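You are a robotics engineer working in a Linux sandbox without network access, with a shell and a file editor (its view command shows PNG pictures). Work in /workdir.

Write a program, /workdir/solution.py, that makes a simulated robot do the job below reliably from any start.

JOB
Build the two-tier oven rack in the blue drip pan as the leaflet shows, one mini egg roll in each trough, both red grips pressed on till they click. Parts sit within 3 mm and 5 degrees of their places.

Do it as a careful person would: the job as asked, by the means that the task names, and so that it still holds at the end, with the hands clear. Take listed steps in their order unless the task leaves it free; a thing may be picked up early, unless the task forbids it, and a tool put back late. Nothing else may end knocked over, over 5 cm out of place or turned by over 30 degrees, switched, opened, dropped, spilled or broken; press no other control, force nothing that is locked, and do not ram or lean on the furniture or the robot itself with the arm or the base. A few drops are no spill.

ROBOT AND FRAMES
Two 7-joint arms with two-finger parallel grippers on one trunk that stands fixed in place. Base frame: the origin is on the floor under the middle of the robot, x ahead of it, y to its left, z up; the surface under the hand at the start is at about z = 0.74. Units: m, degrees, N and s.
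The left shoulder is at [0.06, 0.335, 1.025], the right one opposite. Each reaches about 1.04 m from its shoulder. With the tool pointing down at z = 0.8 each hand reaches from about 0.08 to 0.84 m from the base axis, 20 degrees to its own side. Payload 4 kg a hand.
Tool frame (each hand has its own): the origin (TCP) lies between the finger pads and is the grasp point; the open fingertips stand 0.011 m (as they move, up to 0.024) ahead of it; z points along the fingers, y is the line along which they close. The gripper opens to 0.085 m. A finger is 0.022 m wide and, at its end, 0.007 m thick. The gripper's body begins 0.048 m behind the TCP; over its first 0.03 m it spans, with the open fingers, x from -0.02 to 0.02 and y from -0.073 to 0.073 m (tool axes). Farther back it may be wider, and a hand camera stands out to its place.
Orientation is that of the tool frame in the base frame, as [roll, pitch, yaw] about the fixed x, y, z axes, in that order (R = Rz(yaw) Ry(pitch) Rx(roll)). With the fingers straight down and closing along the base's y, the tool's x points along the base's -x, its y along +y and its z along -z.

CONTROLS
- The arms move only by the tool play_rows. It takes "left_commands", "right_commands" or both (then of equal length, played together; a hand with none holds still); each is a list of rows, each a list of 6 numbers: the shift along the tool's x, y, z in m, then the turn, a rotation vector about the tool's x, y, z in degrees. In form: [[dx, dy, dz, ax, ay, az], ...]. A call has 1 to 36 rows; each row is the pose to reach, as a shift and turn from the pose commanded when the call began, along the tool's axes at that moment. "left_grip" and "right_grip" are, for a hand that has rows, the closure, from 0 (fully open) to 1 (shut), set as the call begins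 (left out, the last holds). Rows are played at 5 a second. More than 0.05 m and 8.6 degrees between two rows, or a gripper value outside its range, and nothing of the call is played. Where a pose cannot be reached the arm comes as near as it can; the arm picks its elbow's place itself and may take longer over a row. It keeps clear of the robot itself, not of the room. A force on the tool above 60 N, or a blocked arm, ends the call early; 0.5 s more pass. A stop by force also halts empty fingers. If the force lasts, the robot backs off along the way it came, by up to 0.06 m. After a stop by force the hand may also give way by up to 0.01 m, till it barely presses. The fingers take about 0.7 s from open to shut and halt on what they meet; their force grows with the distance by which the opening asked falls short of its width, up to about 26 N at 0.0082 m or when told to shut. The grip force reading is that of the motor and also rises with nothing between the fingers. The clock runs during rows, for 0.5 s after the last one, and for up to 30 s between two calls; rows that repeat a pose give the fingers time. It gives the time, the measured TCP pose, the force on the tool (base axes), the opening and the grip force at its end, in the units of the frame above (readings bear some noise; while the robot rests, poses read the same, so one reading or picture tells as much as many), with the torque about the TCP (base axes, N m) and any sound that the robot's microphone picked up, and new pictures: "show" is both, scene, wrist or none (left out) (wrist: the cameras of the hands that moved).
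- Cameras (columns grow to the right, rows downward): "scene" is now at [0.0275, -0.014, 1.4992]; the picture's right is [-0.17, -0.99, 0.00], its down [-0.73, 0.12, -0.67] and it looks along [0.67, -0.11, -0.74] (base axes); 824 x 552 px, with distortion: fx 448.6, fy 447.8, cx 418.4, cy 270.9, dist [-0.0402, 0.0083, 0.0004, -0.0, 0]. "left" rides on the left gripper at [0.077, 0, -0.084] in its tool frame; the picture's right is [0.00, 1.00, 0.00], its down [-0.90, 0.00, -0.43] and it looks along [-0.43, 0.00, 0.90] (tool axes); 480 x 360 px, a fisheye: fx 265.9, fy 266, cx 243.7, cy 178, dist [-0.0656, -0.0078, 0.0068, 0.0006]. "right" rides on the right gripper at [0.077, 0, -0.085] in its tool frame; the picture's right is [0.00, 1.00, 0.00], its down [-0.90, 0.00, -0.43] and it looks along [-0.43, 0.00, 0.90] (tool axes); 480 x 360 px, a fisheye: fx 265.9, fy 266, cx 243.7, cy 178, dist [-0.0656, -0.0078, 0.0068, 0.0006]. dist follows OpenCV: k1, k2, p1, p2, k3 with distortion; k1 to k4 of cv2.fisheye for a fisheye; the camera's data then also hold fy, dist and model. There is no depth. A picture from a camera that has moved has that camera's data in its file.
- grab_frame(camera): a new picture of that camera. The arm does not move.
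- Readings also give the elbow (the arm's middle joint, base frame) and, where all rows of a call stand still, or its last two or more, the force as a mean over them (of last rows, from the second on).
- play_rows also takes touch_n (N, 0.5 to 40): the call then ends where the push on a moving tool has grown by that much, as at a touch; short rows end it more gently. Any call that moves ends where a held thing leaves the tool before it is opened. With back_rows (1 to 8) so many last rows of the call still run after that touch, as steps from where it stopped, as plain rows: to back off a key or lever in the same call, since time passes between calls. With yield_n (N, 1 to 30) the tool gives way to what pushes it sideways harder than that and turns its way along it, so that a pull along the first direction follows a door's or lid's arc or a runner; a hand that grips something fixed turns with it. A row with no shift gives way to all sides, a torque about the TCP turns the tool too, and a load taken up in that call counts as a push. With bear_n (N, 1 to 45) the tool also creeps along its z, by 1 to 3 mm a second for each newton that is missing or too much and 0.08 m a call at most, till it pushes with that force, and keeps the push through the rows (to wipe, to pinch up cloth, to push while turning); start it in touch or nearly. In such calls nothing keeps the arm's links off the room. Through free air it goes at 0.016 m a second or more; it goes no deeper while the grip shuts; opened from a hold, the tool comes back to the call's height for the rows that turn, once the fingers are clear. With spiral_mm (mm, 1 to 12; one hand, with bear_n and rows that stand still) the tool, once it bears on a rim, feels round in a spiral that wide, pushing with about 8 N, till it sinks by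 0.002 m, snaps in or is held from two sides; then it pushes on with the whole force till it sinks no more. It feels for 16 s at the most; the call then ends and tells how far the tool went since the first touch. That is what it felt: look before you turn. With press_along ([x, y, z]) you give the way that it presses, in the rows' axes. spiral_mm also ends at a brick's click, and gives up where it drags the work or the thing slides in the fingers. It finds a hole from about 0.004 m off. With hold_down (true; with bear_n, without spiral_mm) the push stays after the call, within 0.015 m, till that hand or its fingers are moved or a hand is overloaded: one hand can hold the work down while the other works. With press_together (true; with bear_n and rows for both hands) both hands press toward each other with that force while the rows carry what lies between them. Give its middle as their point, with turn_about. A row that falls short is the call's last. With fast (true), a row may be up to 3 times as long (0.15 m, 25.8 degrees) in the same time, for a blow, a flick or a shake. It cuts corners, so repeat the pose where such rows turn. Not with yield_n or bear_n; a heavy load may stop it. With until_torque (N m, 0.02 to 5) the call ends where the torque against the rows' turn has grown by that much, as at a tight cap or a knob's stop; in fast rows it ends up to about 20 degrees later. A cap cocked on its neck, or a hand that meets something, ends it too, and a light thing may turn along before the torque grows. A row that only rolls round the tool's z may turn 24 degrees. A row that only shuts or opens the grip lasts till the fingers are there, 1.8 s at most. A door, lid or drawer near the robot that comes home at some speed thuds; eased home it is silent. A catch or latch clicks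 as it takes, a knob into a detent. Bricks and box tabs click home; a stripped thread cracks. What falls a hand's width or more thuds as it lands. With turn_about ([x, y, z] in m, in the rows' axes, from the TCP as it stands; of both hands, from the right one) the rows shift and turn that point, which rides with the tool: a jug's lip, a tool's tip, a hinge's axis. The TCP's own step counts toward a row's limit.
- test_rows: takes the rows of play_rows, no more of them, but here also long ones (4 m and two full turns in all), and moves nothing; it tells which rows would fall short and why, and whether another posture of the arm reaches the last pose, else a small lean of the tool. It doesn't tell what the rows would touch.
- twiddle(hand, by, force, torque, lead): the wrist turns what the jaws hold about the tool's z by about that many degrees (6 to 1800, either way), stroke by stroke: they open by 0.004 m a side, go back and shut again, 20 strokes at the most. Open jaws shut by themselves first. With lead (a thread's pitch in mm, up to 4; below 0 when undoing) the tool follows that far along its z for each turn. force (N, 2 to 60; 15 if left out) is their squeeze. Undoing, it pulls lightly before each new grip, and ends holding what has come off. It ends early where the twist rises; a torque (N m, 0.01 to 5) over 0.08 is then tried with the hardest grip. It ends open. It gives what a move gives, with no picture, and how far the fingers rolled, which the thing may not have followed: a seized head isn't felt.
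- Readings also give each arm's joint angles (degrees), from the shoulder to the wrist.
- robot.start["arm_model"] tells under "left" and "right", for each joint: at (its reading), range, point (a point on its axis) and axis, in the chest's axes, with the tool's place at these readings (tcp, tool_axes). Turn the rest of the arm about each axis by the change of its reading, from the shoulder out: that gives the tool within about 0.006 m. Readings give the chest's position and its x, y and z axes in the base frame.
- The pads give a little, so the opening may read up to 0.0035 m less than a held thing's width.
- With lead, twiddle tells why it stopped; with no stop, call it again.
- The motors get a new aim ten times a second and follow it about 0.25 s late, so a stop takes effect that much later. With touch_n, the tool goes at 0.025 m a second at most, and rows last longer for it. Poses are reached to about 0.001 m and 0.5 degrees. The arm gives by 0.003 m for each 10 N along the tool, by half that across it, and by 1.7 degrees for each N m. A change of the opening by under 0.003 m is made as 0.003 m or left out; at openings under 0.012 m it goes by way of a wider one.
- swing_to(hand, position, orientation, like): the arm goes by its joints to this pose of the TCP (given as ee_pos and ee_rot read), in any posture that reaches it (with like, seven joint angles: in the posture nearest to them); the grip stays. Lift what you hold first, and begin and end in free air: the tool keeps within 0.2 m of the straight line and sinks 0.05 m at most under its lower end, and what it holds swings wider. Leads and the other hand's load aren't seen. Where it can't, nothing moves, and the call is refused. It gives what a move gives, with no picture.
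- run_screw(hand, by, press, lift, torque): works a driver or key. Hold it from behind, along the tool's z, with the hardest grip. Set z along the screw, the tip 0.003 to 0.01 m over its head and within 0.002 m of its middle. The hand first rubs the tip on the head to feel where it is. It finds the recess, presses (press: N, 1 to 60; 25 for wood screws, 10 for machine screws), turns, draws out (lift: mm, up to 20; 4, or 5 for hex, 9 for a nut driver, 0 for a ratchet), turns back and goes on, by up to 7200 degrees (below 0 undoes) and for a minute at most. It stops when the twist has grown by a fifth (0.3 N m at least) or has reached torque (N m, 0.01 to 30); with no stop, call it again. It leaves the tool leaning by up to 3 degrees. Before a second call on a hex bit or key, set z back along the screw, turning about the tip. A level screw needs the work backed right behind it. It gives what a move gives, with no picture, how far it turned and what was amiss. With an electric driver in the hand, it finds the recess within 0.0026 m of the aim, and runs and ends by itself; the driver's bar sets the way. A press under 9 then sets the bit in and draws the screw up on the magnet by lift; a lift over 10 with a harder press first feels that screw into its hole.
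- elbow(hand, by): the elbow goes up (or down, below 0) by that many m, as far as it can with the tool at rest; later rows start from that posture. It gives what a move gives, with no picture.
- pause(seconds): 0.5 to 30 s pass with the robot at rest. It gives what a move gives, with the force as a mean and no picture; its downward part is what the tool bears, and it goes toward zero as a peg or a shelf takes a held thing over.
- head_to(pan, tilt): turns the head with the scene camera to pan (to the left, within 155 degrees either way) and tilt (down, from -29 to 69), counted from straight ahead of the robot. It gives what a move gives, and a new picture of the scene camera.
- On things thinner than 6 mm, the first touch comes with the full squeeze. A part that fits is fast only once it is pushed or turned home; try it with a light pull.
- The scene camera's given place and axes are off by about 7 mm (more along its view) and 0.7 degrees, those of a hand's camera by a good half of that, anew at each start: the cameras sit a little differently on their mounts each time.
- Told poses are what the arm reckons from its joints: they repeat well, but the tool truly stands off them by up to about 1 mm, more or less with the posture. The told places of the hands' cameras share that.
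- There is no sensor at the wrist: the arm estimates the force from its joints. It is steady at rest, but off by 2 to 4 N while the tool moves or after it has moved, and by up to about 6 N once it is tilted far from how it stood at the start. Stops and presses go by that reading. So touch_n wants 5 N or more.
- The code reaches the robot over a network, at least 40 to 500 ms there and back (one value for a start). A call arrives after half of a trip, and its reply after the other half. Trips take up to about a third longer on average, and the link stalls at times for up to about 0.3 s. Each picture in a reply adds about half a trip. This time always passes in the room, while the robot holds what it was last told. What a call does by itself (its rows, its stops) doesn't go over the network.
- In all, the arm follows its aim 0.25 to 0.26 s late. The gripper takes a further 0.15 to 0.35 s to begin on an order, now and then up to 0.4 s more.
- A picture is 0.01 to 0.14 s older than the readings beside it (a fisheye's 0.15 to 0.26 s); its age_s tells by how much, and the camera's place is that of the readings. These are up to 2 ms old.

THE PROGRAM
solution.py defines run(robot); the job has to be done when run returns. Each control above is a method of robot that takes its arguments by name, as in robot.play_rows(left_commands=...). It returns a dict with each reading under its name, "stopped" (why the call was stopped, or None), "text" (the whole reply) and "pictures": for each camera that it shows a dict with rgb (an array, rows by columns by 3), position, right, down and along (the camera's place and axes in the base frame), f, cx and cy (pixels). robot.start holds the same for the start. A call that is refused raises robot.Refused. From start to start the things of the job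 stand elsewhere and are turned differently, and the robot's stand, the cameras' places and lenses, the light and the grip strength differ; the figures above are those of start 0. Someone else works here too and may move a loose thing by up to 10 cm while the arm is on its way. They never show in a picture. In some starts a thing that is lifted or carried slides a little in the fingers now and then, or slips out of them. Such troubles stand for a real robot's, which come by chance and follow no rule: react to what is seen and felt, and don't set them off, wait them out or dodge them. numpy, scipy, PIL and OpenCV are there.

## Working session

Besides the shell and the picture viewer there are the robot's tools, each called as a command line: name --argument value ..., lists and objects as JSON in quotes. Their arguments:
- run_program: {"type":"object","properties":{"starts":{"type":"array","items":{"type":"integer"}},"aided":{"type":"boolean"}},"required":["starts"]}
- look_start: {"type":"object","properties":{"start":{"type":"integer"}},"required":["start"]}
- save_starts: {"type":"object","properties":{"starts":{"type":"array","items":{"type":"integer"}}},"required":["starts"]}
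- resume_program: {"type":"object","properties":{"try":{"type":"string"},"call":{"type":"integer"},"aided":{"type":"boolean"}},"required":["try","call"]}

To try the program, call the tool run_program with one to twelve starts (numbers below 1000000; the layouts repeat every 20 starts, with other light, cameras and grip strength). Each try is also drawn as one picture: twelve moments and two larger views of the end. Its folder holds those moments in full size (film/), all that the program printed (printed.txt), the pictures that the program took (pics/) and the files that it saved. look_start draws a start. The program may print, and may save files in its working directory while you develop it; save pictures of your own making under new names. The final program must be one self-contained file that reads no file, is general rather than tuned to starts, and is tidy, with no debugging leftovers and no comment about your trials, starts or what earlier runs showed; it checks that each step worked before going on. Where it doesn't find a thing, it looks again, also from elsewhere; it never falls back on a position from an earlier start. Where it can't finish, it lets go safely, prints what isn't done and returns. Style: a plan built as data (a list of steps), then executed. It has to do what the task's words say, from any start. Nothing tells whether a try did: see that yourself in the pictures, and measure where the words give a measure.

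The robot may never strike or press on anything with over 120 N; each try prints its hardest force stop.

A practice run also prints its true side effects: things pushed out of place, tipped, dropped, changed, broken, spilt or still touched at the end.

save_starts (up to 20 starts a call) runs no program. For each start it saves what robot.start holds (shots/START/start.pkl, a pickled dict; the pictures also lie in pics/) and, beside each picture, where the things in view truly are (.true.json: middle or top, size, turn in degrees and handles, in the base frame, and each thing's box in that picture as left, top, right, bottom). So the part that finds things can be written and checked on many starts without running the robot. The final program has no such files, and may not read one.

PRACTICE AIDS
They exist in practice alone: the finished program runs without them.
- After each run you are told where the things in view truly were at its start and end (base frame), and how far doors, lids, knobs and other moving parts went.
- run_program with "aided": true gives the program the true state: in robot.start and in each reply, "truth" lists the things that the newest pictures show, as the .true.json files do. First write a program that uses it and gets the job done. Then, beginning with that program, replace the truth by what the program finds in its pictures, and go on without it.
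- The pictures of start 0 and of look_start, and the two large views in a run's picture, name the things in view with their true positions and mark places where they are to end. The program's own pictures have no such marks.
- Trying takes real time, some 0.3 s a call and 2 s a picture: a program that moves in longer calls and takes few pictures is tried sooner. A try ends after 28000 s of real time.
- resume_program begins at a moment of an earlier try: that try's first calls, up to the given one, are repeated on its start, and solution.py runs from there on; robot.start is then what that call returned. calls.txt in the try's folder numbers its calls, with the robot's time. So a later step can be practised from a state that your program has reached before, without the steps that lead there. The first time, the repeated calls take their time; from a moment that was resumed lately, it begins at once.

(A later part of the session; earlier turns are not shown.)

```bash
cd /workdir; cat src/c_vision.py
```

```text
# ---------------------------------------------------------------- seeing

@dataclass
class Lens:
    """What is learnt about the hand camera: its pose on the tool and its colour balance."""
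    mount: np.ndarray
    gains: np.ndarray = 1.0
    slack: tuple = (0.005, 0.005, 0.005, 0.5, 0.5, 0.5)


class View:
    """One fisheye picture with the pose of the hand that took it."""

    def __init__(self, picture, tool, gap, lens):
        self.picture, self.tool, self.gap, self.lens, self.shades = picture, tool, gap, lens, {}
        rows, columns = np.indices(picture['rgb'].shape[:2])
        self.blind = np.hypot(columns - picture['cx'], rows - picture['cy']) > 250
        self.blind[:4] = self.blind[-4:] = self.blind[:, :4] = self.blind[:, -4:] = True
        self.blind |= self.cover(finger_pieces(gap) + [PALM], tool, 3)

    @property
    def camera(self):
        return self.tool @ self.lens.mount

    def shade(self, shape):
        """The picture in the shape's shade and in plain brightness, both relative to the light round about."""
        if shape not in self.shades:
            rgb = (self.picture['rgb'] * self.lens.gains).astype(np.float32)
            light = cv2.GaussianBlur(rgb.max(axis=2), (0, 0), 10)[..., None] + 30
            self.shades[shape] = np.dstack([shape.shade(*rgb.transpose(2, 0, 1)), shape.contrast * rgb[..., 1]]) / light
        return self.shades[shape]

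    def pixels(self, points):
        """Where points given in the camera's frame show in the picture."""
        lens = self.picture
        off_axis = np.hypot(points[..., 0], points[..., 1]) + 1e-12
        angle = np.minimum(np.arctan2(off_axis, points[..., 2]), 1.5)
        scale = angle * np.polyval([*lens['dist'][::-1], 1], angle ** 2) / off_axis
        return points[..., :2] * scale[..., None] * (lens['f'], lens['fy']) + (lens['cx'], lens['cy'])

    def shows(self, point):
        point = carried(inv(self.camera), point)
        return norm(point) < 0.5 and not sample(self.blind, self.pixels(point))

    def rims(self, pieces, pose):
        """The outline of each piece as a closed chain of points in the camera's frame, some 3 px apart."""
        to_camera = inv(self.camera) @ pose
        for piece in pieces:
            points = carried(to_camera, piece)
            middle = points.mean(axis=0) / norm(points.mean(axis=0))
            depth = points @ middle
            if middle[2] < 0.1 or depth.min() < 0.005:
                continue
            across = np.array([middle[2], 0, -middle[0]]) / np.hypot(middle[0], middle[2])
            flat = points @ np.c_[across, np.cross(middle, across)] / depth[:, None] * self.picture['f']
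            hull = cv2.convexHull(flat.astype(np.float32), returnPoints=False).ravel()
            hull = np.r_[hull, hull[0]]
            length = np.r_[0, np.cumsum(norm(np.diff(flat[hull], axis=0), axis=1))]
            stops = np.linspace(0, length[-1], max(12, int(length[-1] / 3)), endpoint=False)
            yield np.stack([np.interp(stops, length, column) for column in points[hull].T], axis=1)

    def fill(self, rims):
        mask = np.zeros(self.picture['rgb'].shape[:2], np.uint8)
        for rim in rims:
            cv2.fillPoly(mask, [np.round(self.pixels(rim) * 8).astype(np.int32)], 1, shift=3)
        return mask

    def cover(self, pieces, pose, margin):
        return cv2.dilate(self.fill(self.rims(pieces, pose)), np.ones((margin, margin), np.uint8)) > 0

    def hidden(self, parts):
        """Where the hand, the picture's border or these parts block the view."""
        pieces = [carried(part.pose, piece) for part in parts for piece in part.shape.solid]
        return self.blind | self.cover(pieces, np.eye(4), 5)

    def outline(self, pieces, pose, hidden):
        """Points on the visible silhouette (in the part's frame), their pixels and outward normals."""
        rims = list(self.rims(pieces, pose))
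        if not rims:
            return np.zeros((0, 3)), np.zeros((0, 2)), np.zeros((0, 2))
        chains = [self.pixels(rim) for rim in rims]
        along = np.vstack([np.roll(chain, -1, 0) - np.roll(chain, 1, 0) for chain in chains])
        normals = along[:, ::-1] * (1, -1) / (norm(along, axis=1, keepdims=True) + 1e-9)
        pixels, inside = np.vstack(chains), self.fill(rims)
        seen = (sample(hidden, pixels) == 0) & (sample(inside, pixels + 2 * normals) == 0)
        seen &= sample(inside, pixels + 3.5 * normals) == 0
        return carried(inv(pose) @ self.camera, np.vstack(rims)[seen]), pixels[seen], normals[seen]


def sample(image, pixels):
    """The image's values at these pixels: nearest for masks, interpolated otherwise."""
    if image.dtype != np.float32:
        columns, rows = np.moveaxis(np.round(pixels).astype(int).clip(0, np.array(image.shape[::-1]) - 1), -1, 0)
        return image[rows, columns]
    if not pixels.size:
        return np.zeros(pixels.shape[:-1] + image.shape[2:], np.float32)
    return cv2.remap(image, pixels.astype(np.float32), None, cv2.INTER_CUBIC, borderMode=cv2.BORDER_REPLICATE)


def stands_out(views, part, twins=()):
    """Whether a good share of the part shows beside its twins, and two thirds of that in its own tone."""
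    insides = [view.cover(part.shape.solid, part.pose, 1) & ~view.blind for view in views]
    own = np.concatenate([view.shade(part.looks)[inside & ~view.hidden(twins), 0]
                          for view, inside in zip(views, insides)])
    return len(own) > 0.3 * np.sum(insides) and np.percentile(own, 33) > part.shape.tone


def edges_near(shade, pixels, normals, span):
    """How far out along each normal the shade falls most steeply; NaN where it does not fall."""
    steps = np.arange(-span - 1, span + 1.1, 0.5)
    lines = pixels[:, None] + steps[:, None] * normals[:, None]
    sideways = normals[:, None, ::-1] * (1, -1)
    profile = sum(sample(shade, lines + k * sideways) for k in (-1, 0, 1)) / 3
    change, steps = profile[:, :-3] - profile[:, 3:], (steps[:-3] + steps[3:]) / 2
    fall = change[..., 0] + abs(change[..., 1])
    before, here, after = fall[:, :-2], fall[:, 1:-1], fall[:, 2:]
    peaks = (here >= before) & (here > after) & (here > 0.07)
    best = np.arange(len(pixels)), np.argmax(peaks * here * np.exp(-0.5 * (steps[1:-1] / span) ** 2), axis=1)
    fine = 0.25 * (before - after)[best] / np.minimum((before - 2 * here + after)[best], -1e-9)
    return np.where(peaks[best], steps[1:-1][best[1]] + fine, np.nan)


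@dataclass
class Match:
    pose: np.ndarray
    lens_offset: np.ndarray
    share: float             # the share of the visible outline that lies on an edge
    witnesses: int           # the number of views that show a fair stretch of it


DRIFT = 0.8                  # how far, in px, views from different postures of the arm disagree


def match(views, shape, pose, slack, covers=(), pivot=None, spans=(8, 5, 3, 2, 2)):
    """Moves the shape from pose till its outline lies on the edges of the views.

    slack is how far it may be off along and about the pivot's axes (m, degrees); covers are parts
    that may hide it. The camera moves on its mount too, within the slack of the lens.
    """
    pivot = moved(pose[:3, 3]) if pivot is None else pivot
    scales = np.r_[slack[:3], slack[3:] * shape.turns, views[0].lens.slack]
    free = np.flatnonzero(scales)
    drift = DRIFT * (len(views) > 1)
    shades = [view.shade(shape) for view in views]
    hidden = [view.hidden(covers) for view in views]

    def unpack(state):
        values = np.zeros(len(scales))
        values[free] = state[:len(free)] * scales[free]
        return pivot @ nudged(values[:6]) @ inv(pivot) @ pose, nudged(values[6:])

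    def misses(state):
        guess, offset = unpack(state)
        return in_picture @ state[len(free):] + np.concatenate([
            ((view.pixels(carried(inv(view.camera @ offset) @ guess, points)) - edges) * normals).sum(axis=1)
            for view, (points, edges, normals) in zip(views, pairs)])

    state = np.zeros(len(free) + 1 + 2 * len(views))     # the poses, the outline's swell, each view's drift
    unit = np.eye(len(state))
    for span in spans:
        guess, offset = unpack(state)
        pairs, visible = [], 0
        for view, shade, mask, shift in zip(views, shades, hidden, drift * state[len(free) + 1:].reshape(-1, 2)):
            points, pixels, normals = view.outline(shape.faces or shape.solid,
                                                   view.camera @ inv(view.camera @ offset) @ guess, mask)
            out = edges_near(shade, pixels + shift, normals, span)
            hit = ~np.isnan(out)
            pairs.append((points[hit], (pixels + shift + out[:, None] * normals)[hit], normals[hit]))
            visible += len(points)
        in_picture = np.insert(drift * block_diag(*[normals for _, _, normals in pairs]), 0, 0.3, axis=1)
        for _ in range(3):
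            miss = misses(state)
            slopes = np.column_stack([*[(misses(state + 1e-3 * step) - miss) / 1e-3 for step in unit[:len(free)]],
                                      in_picture])
            weights = 1 / (1 + (miss / max(0.6, span / 4)) ** 2)
            state -= np.linalg.solve(slopes.T @ (slopes * weights[:, None]) + unit, slopes.T @ (weights * miss) + state)
    hits = np.split(abs(misses(state)) < 1.2, np.cumsum([len(points) for points, _, _ in pairs]))
    counts = np.array([part.sum() for part in hits])
    return Match(*unpack(state), counts.sum() / max(visible, 1), (counts >= 8).sum())


CELL = 0.002
AREA = np.stack(np.meshgrid(np.arange(0.12, 1.0, CELL), np.arange(-0.8, 0.45, CELL), indexing='ij'), axis=-1)


def plan_view(views, shape, height):
    """The shape's shade on a level plane over AREA, as the views that see each spot agree on it."""
    points = np.dstack([AREA, np.full(AREA.shape[:2], height)])
    total, seen = np.zeros((2, *AREA.shape[:2]), np.float32)
    for view in views:
        pixels = view.pixels(carried(inv(view.camera), points))
        weight = ~sample(view.blind, pixels) / norm(points - view.camera[:3, 3], axis=2) ** 4
        total += weight * sample(view.shade(shape)[..., 0].clip(-0.8, 0.6), pixels)
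        seen += weight
    unseen = seen == 0
    plan = total / (seen + unseen)
    plan[unseen] = np.median(plan[~unseen])
    return plan


def stencil(pieces, pose):
    """A filter that gives the mean inside the pieces' plan less the mean just around it."""
    half = int(norm(carried(pose, np.vstack(pieces))[:, :2], axis=1).max() / CELL) + 6
    mask = np.zeros((2 * half + 1,) * 2, np.uint8)
    for piece in pieces:
        corners = (carried(pose, piece)[:, 1::-1] / CELL + half) * 8
        cv2.fillConvexPoly(mask, cv2.convexHull(np.round(corners).astype(np.int32)), 1, shift=3)
    around = cv2.dilate(mask, np.ones((9, 9), np.uint8)) - cv2.dilate(mask, np.ones((3, 3), np.uint8))
    return (mask / mask.sum() - around / around.sum()).astype(np.float32)


def likely_poses(views, shape, rest, count):
    """The spots and turns at which the shape, lying as rest says, best fits the views."""
    pieces = shape.faces or shape.solid
    points = carried(rest, np.vstack(pieces))
    plan = plan_view(views, shape, np.median(points[:, 2]))
    radius = norm(points[:, :2], axis=1).max()
    yaws = np.linspace(0, 180, int(radius / 0.002), endpoint=False)
    girth = cv2.distanceTransform(np.uint8(stencil(pieces, rest) > 0), cv2.DIST_L2, 3).max()
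    plan = cv2.morphologyEx(cv2.GaussianBlur(plan, (0, 0), 0.7), cv2.MORPH_TOPHAT, np.ones((2 * int(girth) + 7,) * 2))
    fits = np.stack([cv2.filter2D(plan, -1, stencil(pieces, turned('z', yaw) @ rest)) for yaw in yaws])
    best = fits.max(axis=0)
    for _ in range(count):
        spot = np.unravel_index(best.argmax(), best.shape)
        yield moved([*AREA[spot], 0]) @ turned('z', yaws[fits[(slice(None), *spot)].argmax()]) @ rest
        best[norm(AREA - AREA[spot], axis=2) < min(radius, 0.03)] = -1
```

```bash
cd /workdir; cat src/d_arm.py src/e_bench.py
```

```text
# ---------------------------------------------------------------- reach and clearance
# A stance is [x, y, z, tilt about x, tilt about y, heading]: the camera's side of the hand faces heading.

SHOULDER = np.array([0.06, -0.335, 1.025])
UPPER_ARM, FOREARM, HAND = 0.421, 0.314, 0.309
EASY_HEADING = -155          # the middle of the last joint's travel
EASY_JOINTS = [0, 25, 0, 80, 0, 75, 0]
HOME = (0.47, -0.3, 1.02, 0, 0, -120)
DOWN = turned('y', 180)
CAMERA = np.array([0.077, 0, -0.085])
SIGHT = np.array([-0.31, 0, 0.95])   # a ray of the camera that passes well clear of the fingers


def stance_of(tool, heading=EASY_HEADING):
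    quaternion = Rotation.from_matrix((tool @ DOWN)[:3, :3]).as_quat()
    heading = near_angle(2 * np.degrees(np.arctan2(*quaternion[2:])), heading)
    return np.r_[twist_of(tool @ DOWN @ turned('z', -heading))[:5], heading]


def tool_at(stance):
    return nudged(np.r_[stance[:5], 0]) @ turned('z', stance[5]) @ DOWN


def stances_between(corners, stride):
    stances = []
    for start, end in zip(corners, corners[1:]):
        count = int(max(norm((end - start)[:3]) / stride, (norm((end - start)[3:5]) + abs(end - start)[5]) / 7.5)) + 1
        stances += [*np.linspace(start, end, count + 1)[1:], end]
    return stances


def strain(tool):
    """A cost that grows as this pose takes the arm's joints toward their ends; huge beyond them."""
    arm = tool[:3, 3] - HAND * tool[:3, 2] - SHOULDER
    span, overhead = norm(arm), norm(arm - UPPER_ARM * Z)
    if not 0.272 < span < 0.722:
        return 100 + beyond(span, 0.272, 0.722, 0.01)
    arm /= span
    along = (span ** 2 + FOREARM ** 2 - UPPER_ARM ** 2) / (2 * span * FOREARM)
    side = np.array([-arm[1], arm[0], 0]) / np.hypot(arm[0], arm[1])
    up = (Z - arm[2] * arm) / np.hypot(arm[0], arm[1])
    forearm, across = np.array([[along, -np.sqrt(1 - along ** 2)], [np.sqrt(1 - along ** 2), along]]) @ (arm, up)
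    bend = np.degrees(np.arccos(np.clip(forearm @ tool[:3, 2], -1, 1)))
    roll = abs(np.degrees(np.arctan2(side @ tool[:3, 2], -across @ tool[:3, 2])))
    turn = near_angle(np.degrees(np.arctan2(-tool[0, 1], tool[1, 1])) - EASY_HEADING, 0)
    return (beyond(span, 0.33, 0.68, 0.03) + beyond(overhead, 0.35, np.inf, 0.04) + beyond(bend, 25, 100, 10)
            + beyond(roll, 0, 55, 20) + beyond(turn, -120, 130, 35)
            + 100 * (bend > 115 or roll > 95 or abs(turn) > 172))


@cache
def finger_points(gap):
    return np.vstack([np.linspace(piece[:4], piece[-4:], 5).reshape(-1, 3) for piece in finger_pieces(gap)])


@cache
def blocks(shape):
    """Middles and half sizes of the boxes round a shape's pieces, and points spread over them."""
    low, high = (np.array([end(piece, axis=0) for piece in shape.solid]) for end in (np.min, np.max))
    points = np.array(list(product(*np.linspace(low.min(axis=0), high.max(axis=0), 5).T)))
    return (low + high) / 2, (high - low) / 2, points


def crowding(points, parts, margin):
    """A cost for each part that these points come nearer to than margin."""
    cost = 0
    for part in parts:
        middles, halves, spread = blocks(part.shape)
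        local = carried(inv(part.pose), points)
        local = local[((local > spread[0] - margin) & (local < spread[-1] + margin)).all(axis=1)]
        if len(local):
            out = abs(local[:, None] - middles) - halves + part.shape.rounding
            gap = (norm(np.maximum(out, 0), axis=2) + np.minimum(out.max(axis=2), 0)).min() - part.shape.rounding
            cost += min(beyond(gap, margin, np.inf, margin / 2), 30)
    return cost


# ---------------------------------------------------------------- the arm

class Arm:
    def __init__(self, robot):
        self.robot, self.reading = robot, robot.start
        picture = robot.start['pictures']['right']
        axes = Rotation.from_matrix(np.c_[picture['right'], picture['down'], picture['along']])
        self.lens = Lens(inv(self.tool) @ nudged(np.r_[picture['position'], axes.as_rotvec(degrees=True)]))
        self.aim, self.heard, self.fell_short = self.tool, '', False

    def pose_of(self, side):
        return moved(self.reading[side + '_ee_pos']) @ turned('xyz', self.reading[side + '_ee_rot'])

    @property
    def tool(self):
        return self.pose_of('right')

    @property
    def stance(self):
        return stance_of(self.aim, EASY_HEADING + self.reading['right_joint angles'][6])

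    @property
    def gap(self):
        return self.reading['right_finger_gap']

    @property
    def squeeze(self):
        return self.reading['right_gripper_force']

    @property
    def cramped(self):
        """Whether the arm has drifted into a posture in which its joints run out."""
        joints = self.reading['right_joint angles']
        return self.fell_short or abs(joints[0]) > 150 or joints[1] < -10 or joints[5] < 0

    def play(self, rows, side='right', **options):
        """Plays the rows and tells whether a touch ended them."""
        try:
            self.reading = self.robot.play_rows(**{side + '_commands': np.array(rows, float).tolist()}, **options)
        except self.robot.Refused as refusal:
            raise Trouble(f'a move was refused: {refusal}')
        self.heard += ''.join(line for line in self.reading['text'].splitlines() if line.startswith('heard'))
        stopped = self.reading['stopped']
        if side == 'right':
            self.aim = self.aim @ nudged(rows[-1])
        if stopped or not close(self.aim, self.tool, 0.0015, 0.8):
            self.aim = self.tool
        if stopped and 'spiral_mm' not in options and 'as much as was asked' not in stopped:
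            raise Trouble(stopped)
        return bool(stopped)

    def follow(self, corners, stride=0.04, **options):
        """Goes through these stances in straight stretches; tells whether a touch stopped it."""
        tools = [tool_at(stance) for stance in stances_between([self.stance, *corners], stride)]
        while tools:
            rows = [twist_of(inv(self.aim) @ tool) for tool in tools[:36]]
            rows = list(takewhile(lambda row: norm(row[3:]) < 165, rows))
            if self.play(rows, **options):
                return True
            reached, tools = tools[len(rows) - 1], tools[len(rows):]
            if tools and not close(self.aim, reached, 0.005, 1):
                self.settle(reached)
        return False

    def glide(self, *tools, **options):
        return self.follow([stance_of(tool, self.stance[5]) for tool in tools], **options)

    def settle(self, tool, stride=0.04):
        """Goes straight to this pose, and makes up for what it falls short."""
        for _ in range(3):
            if not close(self.aim, tool, 0.0002, 0.1):
                self.glide(tool, stride=stride)
        if not close(self.tool, tool, 0.004, 3):
            self.fell_short = True
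            raise Trouble('the arm did not get there')

    def swing(self, side, tool):
        """Swings to this pose by the joints, into the posture that leaves them the most room."""
        angles = Rotation.from_matrix(tool[:3, :3]).as_euler('xyz', degrees=True)
        with suppress(self.robot.Refused):
            self.reading = self.robot.swing_to(hand=side, position=tool[:3, 3].tolist(), orientation=angles.tolist(),
                                               like=EASY_JOINTS)
        self.aim = self.tool

    def go_home(self):
        self.fell_short = False
        self.glide(raised(self.aim, max(0, HOME[2] - self.aim[2, 3])))
        self.swing('right', tool_at(HOME))

    def touch(self, *tools, force, stride=0.002):
        return self.glide(*tools, stride=stride, touch_n=force)

    def feel_to(self, tool):
        if self.touch(tool, force=14, stride=0.005):
            raise Trouble('something is in the way')
        self.settle(tool)

    def bear(self, force, rows, **options):
        """Pushes straight down with this force."""
        self.play(np.zeros((rows, 6)), bear_n=force, press_along=(-self.tool[2, :3]).tolist(), **options)

    def open_to(self, gap):
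        self.play(np.zeros((1, 6)), right_grip=closure(gap))

    def look(self):
        self.play(np.zeros((1, 6)), show='wrist')
        return View(self.reading['pictures']['right'], self.tool, self.gap, self.lens)

    def park_left(self, place):
        """Takes the left hand level out of the right one's way."""
        tool = self.pose_of('left')
        shift = tool[:3, :3].T @ np.r_[place - tool[:2, 3], 0]
        self.play(np.linspace(np.zeros(6), np.r_[shift, 0, 0, 0], int(norm(shift) / 0.04) + 2)[1:], side='left')
        if norm(self.pose_of('left')[:2, 3] - place) > 0.08:
            raise Trouble('the left hand is in the way')


def closure(gap):
    return float(np.clip(1 - gap / 0.0852, 0, 1))


# ---------------------------------------------------------------- what the robot knows of the table

def obstacle(xs, ys, zs, rounding=0.001):
    return Shape('obstacle', 0, None, [box(xs, ys, zs)], [], rounding=rounding)


TRUNK = Part(obstacle((-200, 130), (-200, 200), (0, 1700), 0.05), np.eye(4))
TABLE_TOP = Part(obstacle((0, 1200), (-1000, 1000), (-100, 0)), moved(TABLE * Z))
LEAFLET = obstacle((0, 200), (-330, 330), (0, 310))
SUPPORTS = {ROLL: obstacle((-72, 72), (-38, 38), (-17, -5)), LEG: obstacle((-25, 25), (-25, 25), (-43, -23), 0.008)}

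SURVEYS = [[(-0.1, 0.3, -90), (-0.1, 0.1, -90), (-0.12, -0.1, -90), (-0.03, -0.3, -90), (-0.15, -0.15, -180),
            (-0.1, 0.2, -180)],
           [(-0.05, 0.38, -210), (-0.2, 0.05, -150), (0, 0, -180), (-0.2, -0.35, -150), (0.1, -0.33, -150)]
           ]                             # from the pan's middle, and heading
CALIBRATION = [(-60, 15, 0.3), (-60, -10, 0.19), (-150, 30, 0.2), (-150, -20, 0.24), (-240, -10, 0.19),
               (-240, 15, 0.3)]          # heading, lean and distance
ALL_ROUND = [(-60, 10), (-120, 35), (-180, 0), (-240, 15)]   # heading and lean
PERCHES = (-0.002, 0.01, 0.022, 0.036, 0.08, 0.1)            # how far above its rest a fallen part may lie
FALLEN = np.array([0.01, 0.01, 0.01, 12, 12, 10])


def lying(shift, turn):
    """The slack of a part whose height and level are set by what it rests on."""
    return np.array([shift, shift, 0, 0, 0, turn])


def convincing(found, share=0.6):
    return found.share > share and found.witnesses > 0


def overlap(part, other):
    """Whether the part would take up room that the other one has."""
    middle = carried(part.pose, np.vstack(part.shape.solid)).mean(axis=0, keepdims=True)
    if PAN in (part.shape, other.shape):
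        return False
    if part.shape in FRAMES and other.shape in FRAMES:
        return norm(part.place - other.place) < 0.02
    if part.shape in FRAMES or other.shape in FRAMES and part.looks is not LEG:
        return False
    return norm(part.place - other.place) < 0.014 or crowding(middle, [other], 0.006) > 1


def facing(pose, direction):
    """Of a part's two like ends, the pose with its x axis toward direction."""
    return pose if pose[:3, 0] @ direction >= 0 else pose @ turned('z', 180)


def wood_gains(views):
    """Colour gains that bring the table top to the colour WOOD."""
    r, g, b = np.vstack([view.picture['rgb'][~view.blind] for view in views]).T.astype(float)
    wood = (r > g) & (g > 1.15 * b) & (r > 1.6 * b) & (r > 60)
    return WOOD / np.median([r[wood], g[wood], b[wood]], axis=1)


class Bench:
    """The parts as last seen, and the moves and looks that keep clear of them."""

    def __init__(self, robot):
        self.arm = Arm(robot)
        self.parts, self.fixtures = [], [TRUNK]
        self.held = self.in_hand = None
        self.middle = np.array([0.58, -0.18, TABLE])
        self.as_laid_out = True
        self.lost_at = {}
        self.mirages = []        # where a part seemed to be but did not show from close by

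    def one(self, shape):
        return next(part for part in self.parts if part.shape is shape)

    def loose(self, shape):
        return [part for part in self.parts if part.shape is shape and not part.base and part is not self.held]

    def missing(self, shape):
        return shape.count - sum(part.shape is shape for part in self.parts)

    def others(self, *skipped):
        return [part for part in self.parts + self.fixtures if part not in (self.held, *skipped)]

    def bulk(self, gap):
        """Points that stand for the hand and its load, in the tool's frame."""
        load = [carried(self.in_hand, blocks(self.held.shape)[2])] if self.held else []
        return np.vstack([finger_points(round(gap, 3)), BODY, *load])

    def travel(self, tool, gap=None):
        """Goes up, across and down to this pose, as low as is clear, and round the front if need be."""
        if self.arm.cramped:
            self.arm.go_home()
        start, end = self.arm.stance, stance_of(tool)
        points, others = self.bulk(max(self.arm.gap, gap or 0)), [*self.others(), TABLE_TOP]
        best, lowest = (np.inf, None), max(start[2], end[2])
        for height, detour in product(lowest + np.arange(0, 0.2, 0.015), (0, 1)):
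            cost = 15 * (height - lowest) + 0.4 * detour
            if cost > best[0]:
                continue
            across = [np.r_[stance[:2], height, stance[3:]] for stance in (start, end)]
            if detour:
                across[1:1] = [np.r_[self.middle[0] - 0.03, stance[1:]] for stance in across]
            tools = [tool_at(stance) for stance in stances_between([across[0], *across], 0.025)]
            cost += sum(crowding(carried(t, points), others, 0.016) + 3 * (strain(t) > 100) for t in tools)
            best = min(best, (cost, across), key=itemgetter(0))
        tight = crowding(carried(tool, points), others, 0.016) > 1
        self.arm.follow(best[1] if tight else [*best[1], end], **({'right_grip': closure(gap)} if gap else {}))
        (self.arm.feel_to if tight else self.arm.settle)(tool)

    def look(self):
        view = self.arm.look()
        if self.held:
            self.held.pose = view.tool @ self.in_hand
            view.blind |= view.cover(self.held.shape.solid, self.held.pose, 5)
        return view

    def look_as(self, wish, point, distance):
        """Looks at a point from the side that suits wish(heading, lean, sight), as reach and room allow."""
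        def option(angles):
            turn = turned('ZY', angles) @ DOWN
            tool = moved(point - carried(turn, CAMERA + distance * SIGHT)) @ turn
            near = crowding(carried(tool, self.bulk(self.arm.gap)), [*self.others(), TABLE_TOP], 0.02)
            return wish(*angles, turn[:3, :3] @ SIGHT) + strain(tool) + near, tool

        cost, tool = min(map(option, product(range(-300, 1, 15), range(-30, 51, 10))), key=itemgetter(0))
        if cost < 100:
            self.travel(tool)
        return self.look()

    def look_at(self, point, distance, heading, lean=15):
        return self.look_as(lambda h, l, _: ((h - heading) / 40) ** 2 + ((l - lean) / 25) ** 2, point, distance)

    def look_round(self, point, distance):
        return [self.look_at(point, distance, heading, lean) for heading, lean in ALL_ROUND]

    def covers(self, part):
        return [other for other in self.parts if other not in (part, self.held)
                and other.place[2] > part.place[2] - 0.002 and norm(other.place - part.place) < 0.25]

    def seen(self, part, views, slack):
        """Corrects the part's pose from the views, if it shows there."""
        found = match(views, part.looks, part.pose, slack, self.covers(part))
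        if convincing(found):
            self.shift(part, found.pose)
        return convincing(found)

    def shift(self, part, pose):
        """Gives the part a new pose; what is built on it goes along."""
        for other in self.parts:
            if other.base is part:
                self.shift(other, pose @ inv(part.pose) @ other.pose)
        part.pose = pose

    def relocate(self, part, view, slack):
        """Corrects the part's pose from the view or from another one; where it doesn't show, it is lost."""
        if part.base:
            self.seen(self.one(PAN), [view], slack)
        if self.seen(part, [view], slack):
            return
        if self.seen(part, [self.look_at(part.place, 0.24, self.arm.stance[5] + 30)], slack):
            self.travel(view.tool)
            return
        if part.base or part.shape is PAN:
            self.follow_pan()
        else:
            self.lose(part)
        raise Trouble(f'the {part.shape.name} is not where it was')

    def lose(self, part):
        self.parts.remove(part)
        self.lost_at[part.shape] = np.r_[part.place[:2], TABLE]

    def vacant(self, part):
        return not any(overlap(part, other) for other in self.others(part, *self.fixtures))

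    def genuine(self, part, views):
        """Whether the part is more than a second sighting of known ones."""
        twins = [other for other in self.others(part) if other.shape is part.shape]
        return self.vacant(part) and stands_out(views, part, twins)

    def sightings(self, shape, views):
        """Every match of the shape that several views bear out."""
        rests, lifts, slack = shape.rests, (0,), lying(0.01, 10)
        if not self.as_laid_out and shape is not PAN:
            rests, lifts, slack = [*rests, *shape.falls], PERCHES, FALLEN
        for rest, lift in product(rests, lifts):
            start = Part(shape, raised(rest, TABLE + lift))
            for pose in likely_poses(views, start.looks, start.pose, 3 * shape.count + 2):
                part = Part(shape, pose)
                if not self.vacant(part):
                    continue
                found = match(views, part.looks, pose, slack, [other for other in self.covers(part) if other.base])
                if found.share > 0.75 and found.witnesses > 1:
                    yield found

    def search(self, shape, views):
        """Drops the loose parts of this shape that the views belie; adds and returns those that they show."""
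        def merit(found):
            return found.share - 0.2 * sum(norm(found.pose[:3, 3] - spot) < 0.015 for spot in self.mirages)

        for part in self.loose(shape):
            if sum(view.shows(part.place) for view in views) > 1 and not self.seen(part, views, lying(0.002, 2)):
                self.parts.remove(part)
        known = len(self.parts)
        if self.missing(shape):
            for found in sorted(self.sightings(shape, views), key=merit, reverse=True):
                part = Part(shape, facing(found.pose, -Y) if shape in FRAMES else found.pose)
                if self.missing(shape) and self.genuine(part, views):
                    self.parts.append(part)
        return self.parts[known:]

    def sweeps(self, lost=None):
        """Sets of views, taken as they are asked for: round the spot where a part was lost, then of the whole table."""
        if lost in self.lost_at:
            yield self.look_round(self.lost_at.pop(lost), 0.33 if lost in FRAMES else 0.27)
        views = []
        for spots in SURVEYS:
            views += [self.look_at(self.middle + (x, y, 0), 0.36, heading) for x, y, heading in spots]
            self.arm.lens.gains = wood_gains(views)
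            yield views

    def survey(self, shapes):
        for views in self.sweeps():
            for shape in shapes:
                self.search(shape, views)
            if not any(map(self.missing, shapes)):
                return
        unseen = [shape.name for shape in shapes if not self.loose(shape)]
        if unseen:
            raise Trouble('found no ' + ' and no '.join(unseen))

    def confirm(self, part):
        """Measures a newly found part from close by, or drops it as a mirage; returns the views."""
        views = self.look_round(part.place, 0.23 if part.shape in FRAMES else 0.17)
        spot, slack = part.place, lying(0.01, 10) if part.shape is PAN else FALLEN
        if not (self.seen(part, views, slack) and self.genuine(part, views)):
            self.parts.remove(part)
            self.mirages.append(spot)
        return views

    def find(self, shape):
        """Looks for the missing parts of this shape."""
        for views in self.sweeps(shape):
            for _ in range(3):
                near = [view for part in self.search(shape, views) for view in self.confirm(part)]
                if not self.missing(shape):
                    return
                if not near:
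                    break
                views = views[:6] + near
        if not self.loose(shape):
            raise Trouble(f'found no {shape.name}')

    def follow_pan(self):
        """Finds the pan anew and takes what is built in it along."""
        pan = self.one(PAN)
        self.lose(pan)
        try:
            self.find(PAN)
            self.shift(pan, facing(self.one(PAN).pose, pan.pose[:3, 0]))
        finally:
            self.parts = [pan, *[part for part in self.parts if part.shape is not PAN]]

    def calibrate(self):
        """Learns the camera's true place on the hand from views round the lower rack."""
        rack = self.one(LOWER)
        views = [self.look_at(rack.place + 0.02 * Z, distance, heading, lean)
                 for heading, lean, distance in CALIBRATION]
        found = match(views, LOWER, rack.pose, lying(0.01, 5), spans=(14, 10, 8, 6, 4, 3, 2, 2))
        if found.share < 0.85:
            raise Trouble('the views of the lower rack do not agree')
        self.arm.lens.mount = self.arm.lens.mount @ found.lens_offset
        self.arm.lens.slack = np.zeros(6)
        rack.pose = found.pose
```

```bash
cd /workdir; cat src/f_job.py
```

```text
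# ---------------------------------------------------------------- choosing a grasp

STEEPEST = -0.49             # the tool's z points down by at least this much


@dataclass
class Move:
    """A grasp (the tool in the part's frame) and where it takes the part."""
    cost: float
    hold: Hold
    grasp: np.ndarray
    goal: np.ndarray


def grasps(pose, holds):
    """Every way to come at a part lying so from above: its hold and the tool's pose in the part's frame."""
    for hold, sign in product(holds, (1, -1)):
        y = sign * pose[:3, :3] @ hold.axis
        if abs(y[2]) < 0.37:
            z = (y[2] * y - Z) / np.sqrt(1 - y[2] ** 2)
            frame = moved(hold.point)
            frame[:3, :3] = pose[:3, :3].T @ np.c_[np.cross(y, z), y, z]
            for lean in range(-50, 61, 5):
                yield hold, backed(frame @ turned('y', lean), fingertip(hold.width) - hold.depth)


def awkwardness(tool, shape, hold, others):
    """What it costs to have the hand at this pose, and just short of it."""
    if tool[2, 2] > STEEPEST:
        return np.inf
    cost = (np.degrees(np.arccos(-tool[2, 2].clip(-1, 1))) / 35) ** 2 + (tool[2, 1] / 0.25) ** 2
    cost += max(strain(tool), strain(backed(tool, shape.standoff)), strain(raised(tool, 0.09)))
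    if cost < 100:
        cost += crowding(carried(tool, finger_points(hold.opening)), others, 0.01)
        cost += crowding(carried(tool, BODY), [*others, TABLE_TOP], 0.025)
    return cost


def above_floor(grasp, hold, shape, pose):
    """The grasp, drawn back till the fingertips clear what the part stands on at this pose."""
    reach = hold.opening / 2 + 0.007
    tips = np.array(list(product((-0.011, 0.011), (-reach, reach), (fingertip(hold.width),))))
    tool = pose @ grasp
    short = Part(shape, pose).bottom + 0.002 - carried(tool, tips)[:, 2].min()
    return backed(grasp, max(0, short) / max(-tool[2, 2], 0.5))


# ---------------------------------------------------------------- handling

@dataclass(frozen=True)
class Step:
    words: str
    action: str
    shape: Shape = None
    base: Shape = None
    offset: tuple = None     # where the part belongs in the base's frame, in mm

    @property
    def local(self):
        return moved(np.array(self.offset) * MM)


@dataclass
class Fit:
    """How a shape goes home."""
    action: str
    yaws: tuple              # the turns on its base that are all right
    entry: float             # how far above its place it first meets the base
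    hover: float             # how far above its place it waits for a last look
    within: tuple            # how near its place it has to be seen afterward, in m and degrees


FITS = {LOWER: Fit('rest', (0, 180), 0.015, 0.11, (0.0025, 2)),
        ROLL: Fit('lay', (90,), 0.012, 0.06, (0.0025, 4)),
        LEG: Fit('plug', tuple(range(0, 360, 10)), 0.014, 0.045, (0.003, 5)),
        UPPER: Fit('rest', (0, 180), 0.014, 0.04, (0.003, 2)),
        GRIP: Fit('click', (0, 180), 0.016, 0.04, (0.003, 5))}
DITHER = [(0, 0), (0, 0), (1.5, 0), (-1.5, 0), (0, 1.5), (0, -1.5), (2, 2), (-2, -2), (2, -2), (-2, 2)]
IN_HAND_SLACK = np.array([0.003, 0.0003, 0.003, 0.3, 4, 0.3])
WEDGE_GAP = 0.0254           # asked for from shut, it leaves the jaws a millimetre narrower than a roll


def in_place(part, goal, strictly=False):
    """Whether the part sits at its goal, either way round."""
    distance, angle = np.multiply(FITS[part.shape].within, 0.75 if strictly else 1)
    axis = 2 if part.shape is LEG else 0
    return (norm(part.place - goal[:3, 3]) < distance
            and abs(part.pose[:3, axis] @ goal[:3, axis]) > np.cos(np.radians(angle)))


class Builder(Bench):
    def __init__(self, robot):
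        super().__init__(robot)
        self.done = {}           # each finished step and its part
        self.vacated = None      # where the racks lay
        self.move = self.origin = self.local = None

    def best_move(self, part, pose, goals, holds):
        """The least awkward grasp that takes the part from pose to one of the goals."""
        shape, others = part.shape, self.others(part)
        beside = [other for other in others if other.shape is not SUPPORTS.get(shape, shape in FRAMES and LEAFLET)]
        starts = []
        for hold, grasp in grasps(pose, holds):
            if min((goal @ grasp)[2, 2] for goal in (goals[0], goals[-1])) < STEEPEST:
                grasp = above_floor(grasp, hold, shape, pose)
                starts.append((awkwardness(pose @ grasp, shape, hold, beside), hold, grasp))
        best = Move(np.inf, None, None, None)
        for cost, hold, grasp in sorted(starts, key=itemgetter(0)):
            if cost >= min(best.cost, 100):
                break
            for goal in goals:
                total = cost + awkwardness(goal @ grasp, shape, hold, others)
                if total < best.cost:
                    best = Move(total, hold, above_floor(grasp, hold, shape, goal), goal)
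        return best

    def take(self, part, move, base=None):
        """Has a last look at the part, grasps it and lifts it clear; base is what it is to be built on."""
        shape, hold = part.shape, move.hold
        if move.cost > 40:
            raise Trouble(f'the {shape.name} cannot be reached')
        if shape is ROLL:
            self.arm.open_to(0)
        self.travel(backed(part.pose @ move.grasp, shape.standoff), WEDGE_GAP if shape is ROLL else hold.opening)
        self.relocate(part, self.look(), lying(0.006, 5))
        tool = part.pose @ move.grasp
        self.arm.feel_to(raised(tool, 0.024) if shape is ROLL else backed(tool, 0.035))
        empty = self.arm.gap
        if not self.unmoved(part):
            raise Trouble(f'the {shape.name} has moved')
        if not (self.wedge(tool) if shape is ROLL else self.pinch(tool)) or not self.gripping(hold):
            self.let_go(hold.opening, shape.standoff)
            raise Trouble(f'the fingers did not close on the {shape.name}')
        self.held, self.move, self.origin = part, move, part.pose
        self.local = inv(base.pose) @ move.goal if base else None
        self.in_hand = moved((inv(self.arm.tool) @ tool)[:3, 3] * (1, 0, 1)) @ inv(move.grasp)
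        self.arm.glide(raised(self.arm.aim, 0.035), stride=0.007)
        if shape is ROLL and self.arm.gap < empty + 0.00015:
            self.slipped()

    def unmoved(self, part):
        found = match([self.look()], part.looks, part.pose, lying(0.002, 2), self.covers(part))
        return convincing(found, 0.4) and close(found.pose, part.pose, 0.003, 4)

    def come_in(self, tool, force, stride):
        """Tells whether the fingers get to their place without meeting something."""
        self.arm.touch(tool, force=force, stride=stride)
        return apart(self.arm.tool, tool)[0] < 0.003

    def wedge(self, tool):
        """Slides the set jaws down over a roll, which holds it without a dent."""
        there = self.come_in(tool, 14, 0.002)
        short = (self.arm.tool - tool)[2, 3]
        if there and short > 0.0008:
            self.arm.touch(raised(self.arm.aim, -short), force=8)
        return there

    def pinch(self, tool):
        there = self.come_in(tool, 8, 0.005)
        if there:
            self.arm.open_to(0)
        return there

    def gripping(self, hold):
        return abs(self.arm.gap - hold.width + 0.001) < 0.004

    def let_go(self, gap, distance):
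        if self.held:
            self.held.pose = self.arm.tool @ self.in_hand
        self.held = None
        self.arm.open_to(gap)
        self.arm.settle(backed(self.arm.tool, distance))

    def slipped(self):
        part, self.held = self.held, None
        part.pose = self.arm.tool @ self.in_hand
        self.lose(part)
        raise Trouble(f'the {part.shape.name} has slipped out of the hand')

    def check_hold(self, view):
        """Makes sure that the part is still in the hand, and corrects its pose there."""
        part, hold = self.held, self.move.hold
        view = View(view.picture, view.tool, view.gap, view.lens)
        if not self.gripping(hold) or part.shape is ROLL and not stands_out([view], part):
            self.slipped()
        if part.shape not in (ROLL, LEG):
            found = match([view], part.looks, part.pose, IN_HAND_SLACK,
                          pivot=view.tool @ moved((fingertip(hold.width) - 0.008) * Z))
            if convincing(found):
                part.pose, self.in_hand = found.pose, inv(view.tool) @ found.pose

    def tool_for(self, goal):
        return goal @ inv(self.in_hand)

    def short_of(self, goal):
        return (self.arm.tool @ self.in_hand)[2, 3] - goal[2, 3]

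    def lower(self, goal, entry, force):
        """Lowers the part on to its place till it touches; tells how far above the place it stopped."""
        tool = self.tool_for(goal)
        self.arm.settle(raised(tool, entry + 0.007))
        for _ in range(2):
            self.arm.touch(raised(tool, -0.003), force=force)
            if self.short_of(goal) < 0.003:
                break
        return self.short_of(goal)

    def lay(self, goal, entry):
        tool = self.tool_for(goal)
        self.arm.settle(raised(tool, entry + 0.015), stride=0.015)
        self.arm.touch(raised(tool, 0.002), force=6, stride=0.004)
        return self.short_of(goal) < 0.006

    def rest(self, goal, entry):
        return self.lower(goal, entry, 7) < 0.003

    def plug(self, goal, entry):
        if self.lower(goal, entry, 8) > 0.007:
            self.arm.bear(8, 3, spiral_mm=6)
        return self.short_of(goal) < 0.007

    def click(self, goal, entry):
        self.arm.heard = ''
        if self.lower(goal, entry, 7) > 0.007:
            return False
        for force in (17, 23, 30):
            self.arm.bear(force, 10)
            if 'snap' in self.arm.heard or 'click' in self.arm.heard:
                return True
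        return False

    def seat(self, base, local):
        """Brings the held part to its place on the base, aiming anew after each miss."""
        shape = self.held.shape
        fit = FITS[shape]
        self.travel(raised(self.tool_for(base.pose @ local), fit.hover))
        for aside in DITHER:
            view = self.look()
            self.check_hold(view)
            self.relocate(self.one(PAN) if shape in FRAMES else base, view, lying(0.002, 1))
            goal = base.pose @ moved(np.r_[aside, 0] * MM) @ local
            if getattr(self, fit.action)(goal, fit.entry):
                return
            self.arm.glide(raised(self.arm.tool, fit.hover - self.short_of(goal)), stride=0.01)
        self.set_down(self.origin)
        raise Trouble(f'the {shape.name} does not go into its place')

    def centre(self, part, rack):
        """Draws the rack to the middle of the pan by the part, which is seated but still between the jaws."""
        pan, seated = self.one(PAN), self.arm.tool
        self.arm.glide(raised(self.arm.aim, 0.0025))
        part.pose = raised(part.pose, (self.arm.tool - seated)[2, 3])
        points = carried(part.pose, blocks(part.shape)[2])
        for _ in range(3):
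            view = self.look()
            if not all(self.seen(frame, [view], lying(0.003, 2)) for frame in (pan, rack)):
                return
            back = raised(facing(pan.pose, rack.pose[:3, 0]), rack.place[2] - TABLE) @ inv(rack.pose)
            if norm(carried(back, points) - points, axis=1).max() < 0.0009:
                return
            self.arm.glide(back @ self.arm.aim)
            self.shift(rack, back @ rack.pose)

    def set_down(self, goal):
        part = self.held
        self.travel(raised(self.tool_for(goal), 0.03))
        (self.lay if part.shape is ROLL else self.rest)(goal, 0.005)
        self.let_go(self.move.hold.opening, part.shape.standoff)
        part.pose = goal

    def stage_poses(self, rest):
        """Poses on the stretch of table that the two racks have left free."""
        spots = np.linspace(*self.vacated, 9)[1::2]
        return [moved([*spot, TABLE]) @ turned('z', yaw) @ rest for spot, yaw in product(spots, range(0, 360, 30))]

    def find_slot(self, grip):
        """Looks at one of the two faces where the grip's slot may be, and turns its pose to suit."""
        def wish(heading, lean, sight):
            return beyond(abs(sight @ grip.pose[:3, 2]), 0.62, 1, 0.05) + ((heading - self.arm.stance[5]) / 200) ** 2

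        view = self.look_as(wish, grip.place, 0.17)
        self.relocate(grip, view, lying(0.006, 5))
        if (view.camera[:3, 3] - grip.place) @ grip.pose[:3, 2] > 0:
            grip.pose = grip.pose @ turned('y', 180)
        face = box(range(-2, 3), (-16, -15, 15, 16, *range(-9, 10, 3)), (-14,)).reshape(5, -1, 3)
        red = sample(view.picture['rgb'][..., 0].astype(np.float32),
                     view.pixels(carried(inv(view.camera) @ grip.pose, face)))
        if (red[:, 4:].mean(axis=1) / red[:, :4].min(axis=1)).min() > 0.8:
            grip.pose = grip.pose @ turned('y', 180)

    def stand_up(self, grip):
        """Turns the grip over, a quarter turn at a time, till it stands on its slot."""
        for _ in range(6):
            self.find_slot(grip)
            if grip.pose[2, 2] > 0.9:
                return
            flat = abs(grip.pose[2, 2]) < 0.7 and abs(grip.pose[2, 0]) > 0.7
            rests = [GRIP.rests[1]] if flat else [GRIP.rests[0], GRIP.rests[0] @ turned('z', 180)]
            goals = [pose for rest in rests for pose in self.stage_poses(rest)]
            move = self.best_move(grip, grip.pose, goals, GRIP.holds[1:] if flat else GRIP.holds)
            if move.cost > 5.5 and flat:
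                as_it_lies = GRIP.rests[0] @ turned('z', 180 * (grip.pose[2, 0] > 0))
                ready = min(self.stage_poses(as_it_lies), key=lambda pose: self.best_move(
                    grip, pose, [move.goal] if move.hold else goals, GRIP.holds[1:]).cost)
                if not close(ready, grip.pose, 0.02, 20):
                    move = self.best_move(grip, grip.pose, [ready], GRIP.holds)
            self.take(grip, move)
            self.set_down(move.goal)
        raise Trouble('the red grip does not come to stand on its slot')

    def fetch(self, step):
        """Takes up a part for this step, first of all one that lies in the way, in the grasp that suits its place."""
        shape, base = step.shape, self.one(step.base)
        if self.loose(shape) and min(part.snags for part in self.loose(shape)) > 1:
            self.lose(self.loose(shape)[0])
        if self.missing(shape):
            self.find(shape)
        part = max(self.loose(shape), key=lambda part: (
            2 * (norm(part.place - base.place) < 0.12) - part.snags, norm(part.place - SHOULDER)))
        part.snags += 1
        if shape is GRIP:
            self.stand_up(part)
        goals = [base.pose @ step.local @ turned('z', yaw) for yaw in FITS[shape].yaws]
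        poses = [part.pose, part.pose @ turned('x', 180)] if part.looks is LEG_LYING else [part.pose]
        moves = [self.best_move(part, pose, goals, shape.holds[:1] if shape is GRIP else shape.holds) for pose in poses]
        part.pose, move = min(zip(poses, moves), key=lambda option: option[1].cost)
        self.take(part, move, base)

    def prepare(self, _):
        """Finds the parts and learns the camera."""
        self.arm.park_left(np.array([0.35, 0.5]))
        self.arm.go_home()
        self.parts, self.fixtures = [], [TRUNK]
        self.survey([PAN, LOWER])
        pan = self.one(PAN)
        self.middle = pan.place.copy()
        self.fixtures.append(Part(LEAFLET, moved(self.middle + 0.11 * X) @ turned('y', 25)))
        self.calibrate()
        self.relocate(pan, self.look_at(pan.place, 0.24, -90), lying(0.01, 5))
        self.survey([UPPER, ROLL, GRIP, LEG])
        self.fixtures += [Part(SUPPORTS[part.shape], part.pose) for part in self.parts if part.shape in SUPPORTS]
        self.vacated = [self.one(rack).place[:2] for rack in (LOWER, UPPER)]
        self.as_laid_out = False

    def build(self, step):
        """Takes one part to its place and makes sure that it sits there."""
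        shape, base = step.shape, self.one(step.base)
        if self.held:
            self.check_hold(self.look())
            if self.local is None:
                self.set_down(self.move.goal)
        if not self.held:
            self.fetch(step)
        part = self.held
        self.seat(base, self.local)
        self.held, part.pose = None, base.pose @ self.local
        if shape in (LOWER, LEG, UPPER):
            with suppress(Trouble):
                self.centre(part, part if shape in FRAMES else base)
        self.let_go(self.move.hold.width + 0.007, shape.standoff)
        part.pose = base.pose @ self.local
        if shape is not GRIP:    # a grip has told by its click
            self.check(part, base)
        if shape in FRAMES:
            part.pose = facing(part.pose, base.pose[:3, 0])
        part.base = base
        return part

    def check(self, part, base):
        view = self.look()
        self.relocate(self.one(PAN) if part.shape in FRAMES else base, view, lying(0.002, 1))
        self.relocate(part, view, lying(0.003, 3))
        if not in_place(part, base.pose @ self.local, strictly=part.shape in (LOWER, ROLL) and part.snags < 2):
            off = norm((inv(base.pose) @ part.pose - self.local)[:3, 3])
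            raise Trouble(f'the {part.shape.name} sits {off / MM:.1f} mm off its place, or askew')

    def inspect(self, step):
        """Looks a tier over; a roll or leg that no view shows in its place has its step done again."""
        base = self.one(step.base)
        doubts = {done: part for done, part in self.done.items()
                  if done.base is step.base and done.shape in (ROLL, LEG)}
        for heading in (-90, -170, -250):
            view = self.look_at(base.place + 0.02 * Z, 0.2, heading, 5)
            self.relocate(base, view, lying(0.002, 1))
            for done, part in list(doubts.items()):
                part.pose = goal = base.pose @ done.local @ turned('z', FITS[part.shape].yaws[0])
                if self.seen(part, [view], lying(0.003, 3)) and in_place(part, goal):
                    del doubts[done]
            if not doubts:
                return
        for done, part in doubts.items():
            del self.done[done]
            self.lose(part)
        raise Trouble('out of place: ' + '; '.join(done.words for done in doubts))


# ---------------------------------------------------------------- the job

PLAN = [
    Step('find the parts', 'prepare'),
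    Step('lower rack into the pan', 'build', LOWER, PAN, (0, 0, 4)),
    *[Step(f'egg roll into the lower trough at {x} mm', 'build', ROLL, LOWER, (x, 0, 25)) for x in (-66, -22, 22, 66)],
    *[Step(f'leg into the socket at {x}, {y} mm', 'build', LEG, LOWER, (x, y, 49)) for x, y in SOCKETS],
    Step('check the lower tier', 'inspect', base=LOWER),
    Step('upper rack on to the legs', 'build', UPPER, LOWER, (0, 0, 72)),
    *[Step(f'red grip on to the tab at {x} mm', 'build', GRIP, UPPER, (x, 0, 42)) for x in (-100, 100)],
    *[Step(f'egg roll into the upper trough at {x} mm', 'build', ROLL, UPPER, (x, 0, 25)) for x in (-66, 66, -22, 22)],
    Step('check the upper tier', 'inspect', base=UPPER),
]
TRIES = 8


def run(robot):
    builder, failures = Builder(robot), Counter()
    while (pending := [step for step in PLAN if step not in builder.done]) and failures[pending[0]] < TRIES:
        step = pending[0]
        try:
            builder.done[step] = getattr(builder, step.action)(step)
            print('done:', step.words)
        except Trouble as trouble:
            failures[step] += 1
            print(f'{step.words}: {trouble}')
    with suppress(Trouble):
        if builder.held:
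            builder.set_down(builder.origin)
    with suppress(Trouble):
        builder.travel(tool_at((0.42, -0.4, 1.0, 0, 0, -150)))
    if pending:
        print('not done:', '; '.join(step.words for step in pending))
```

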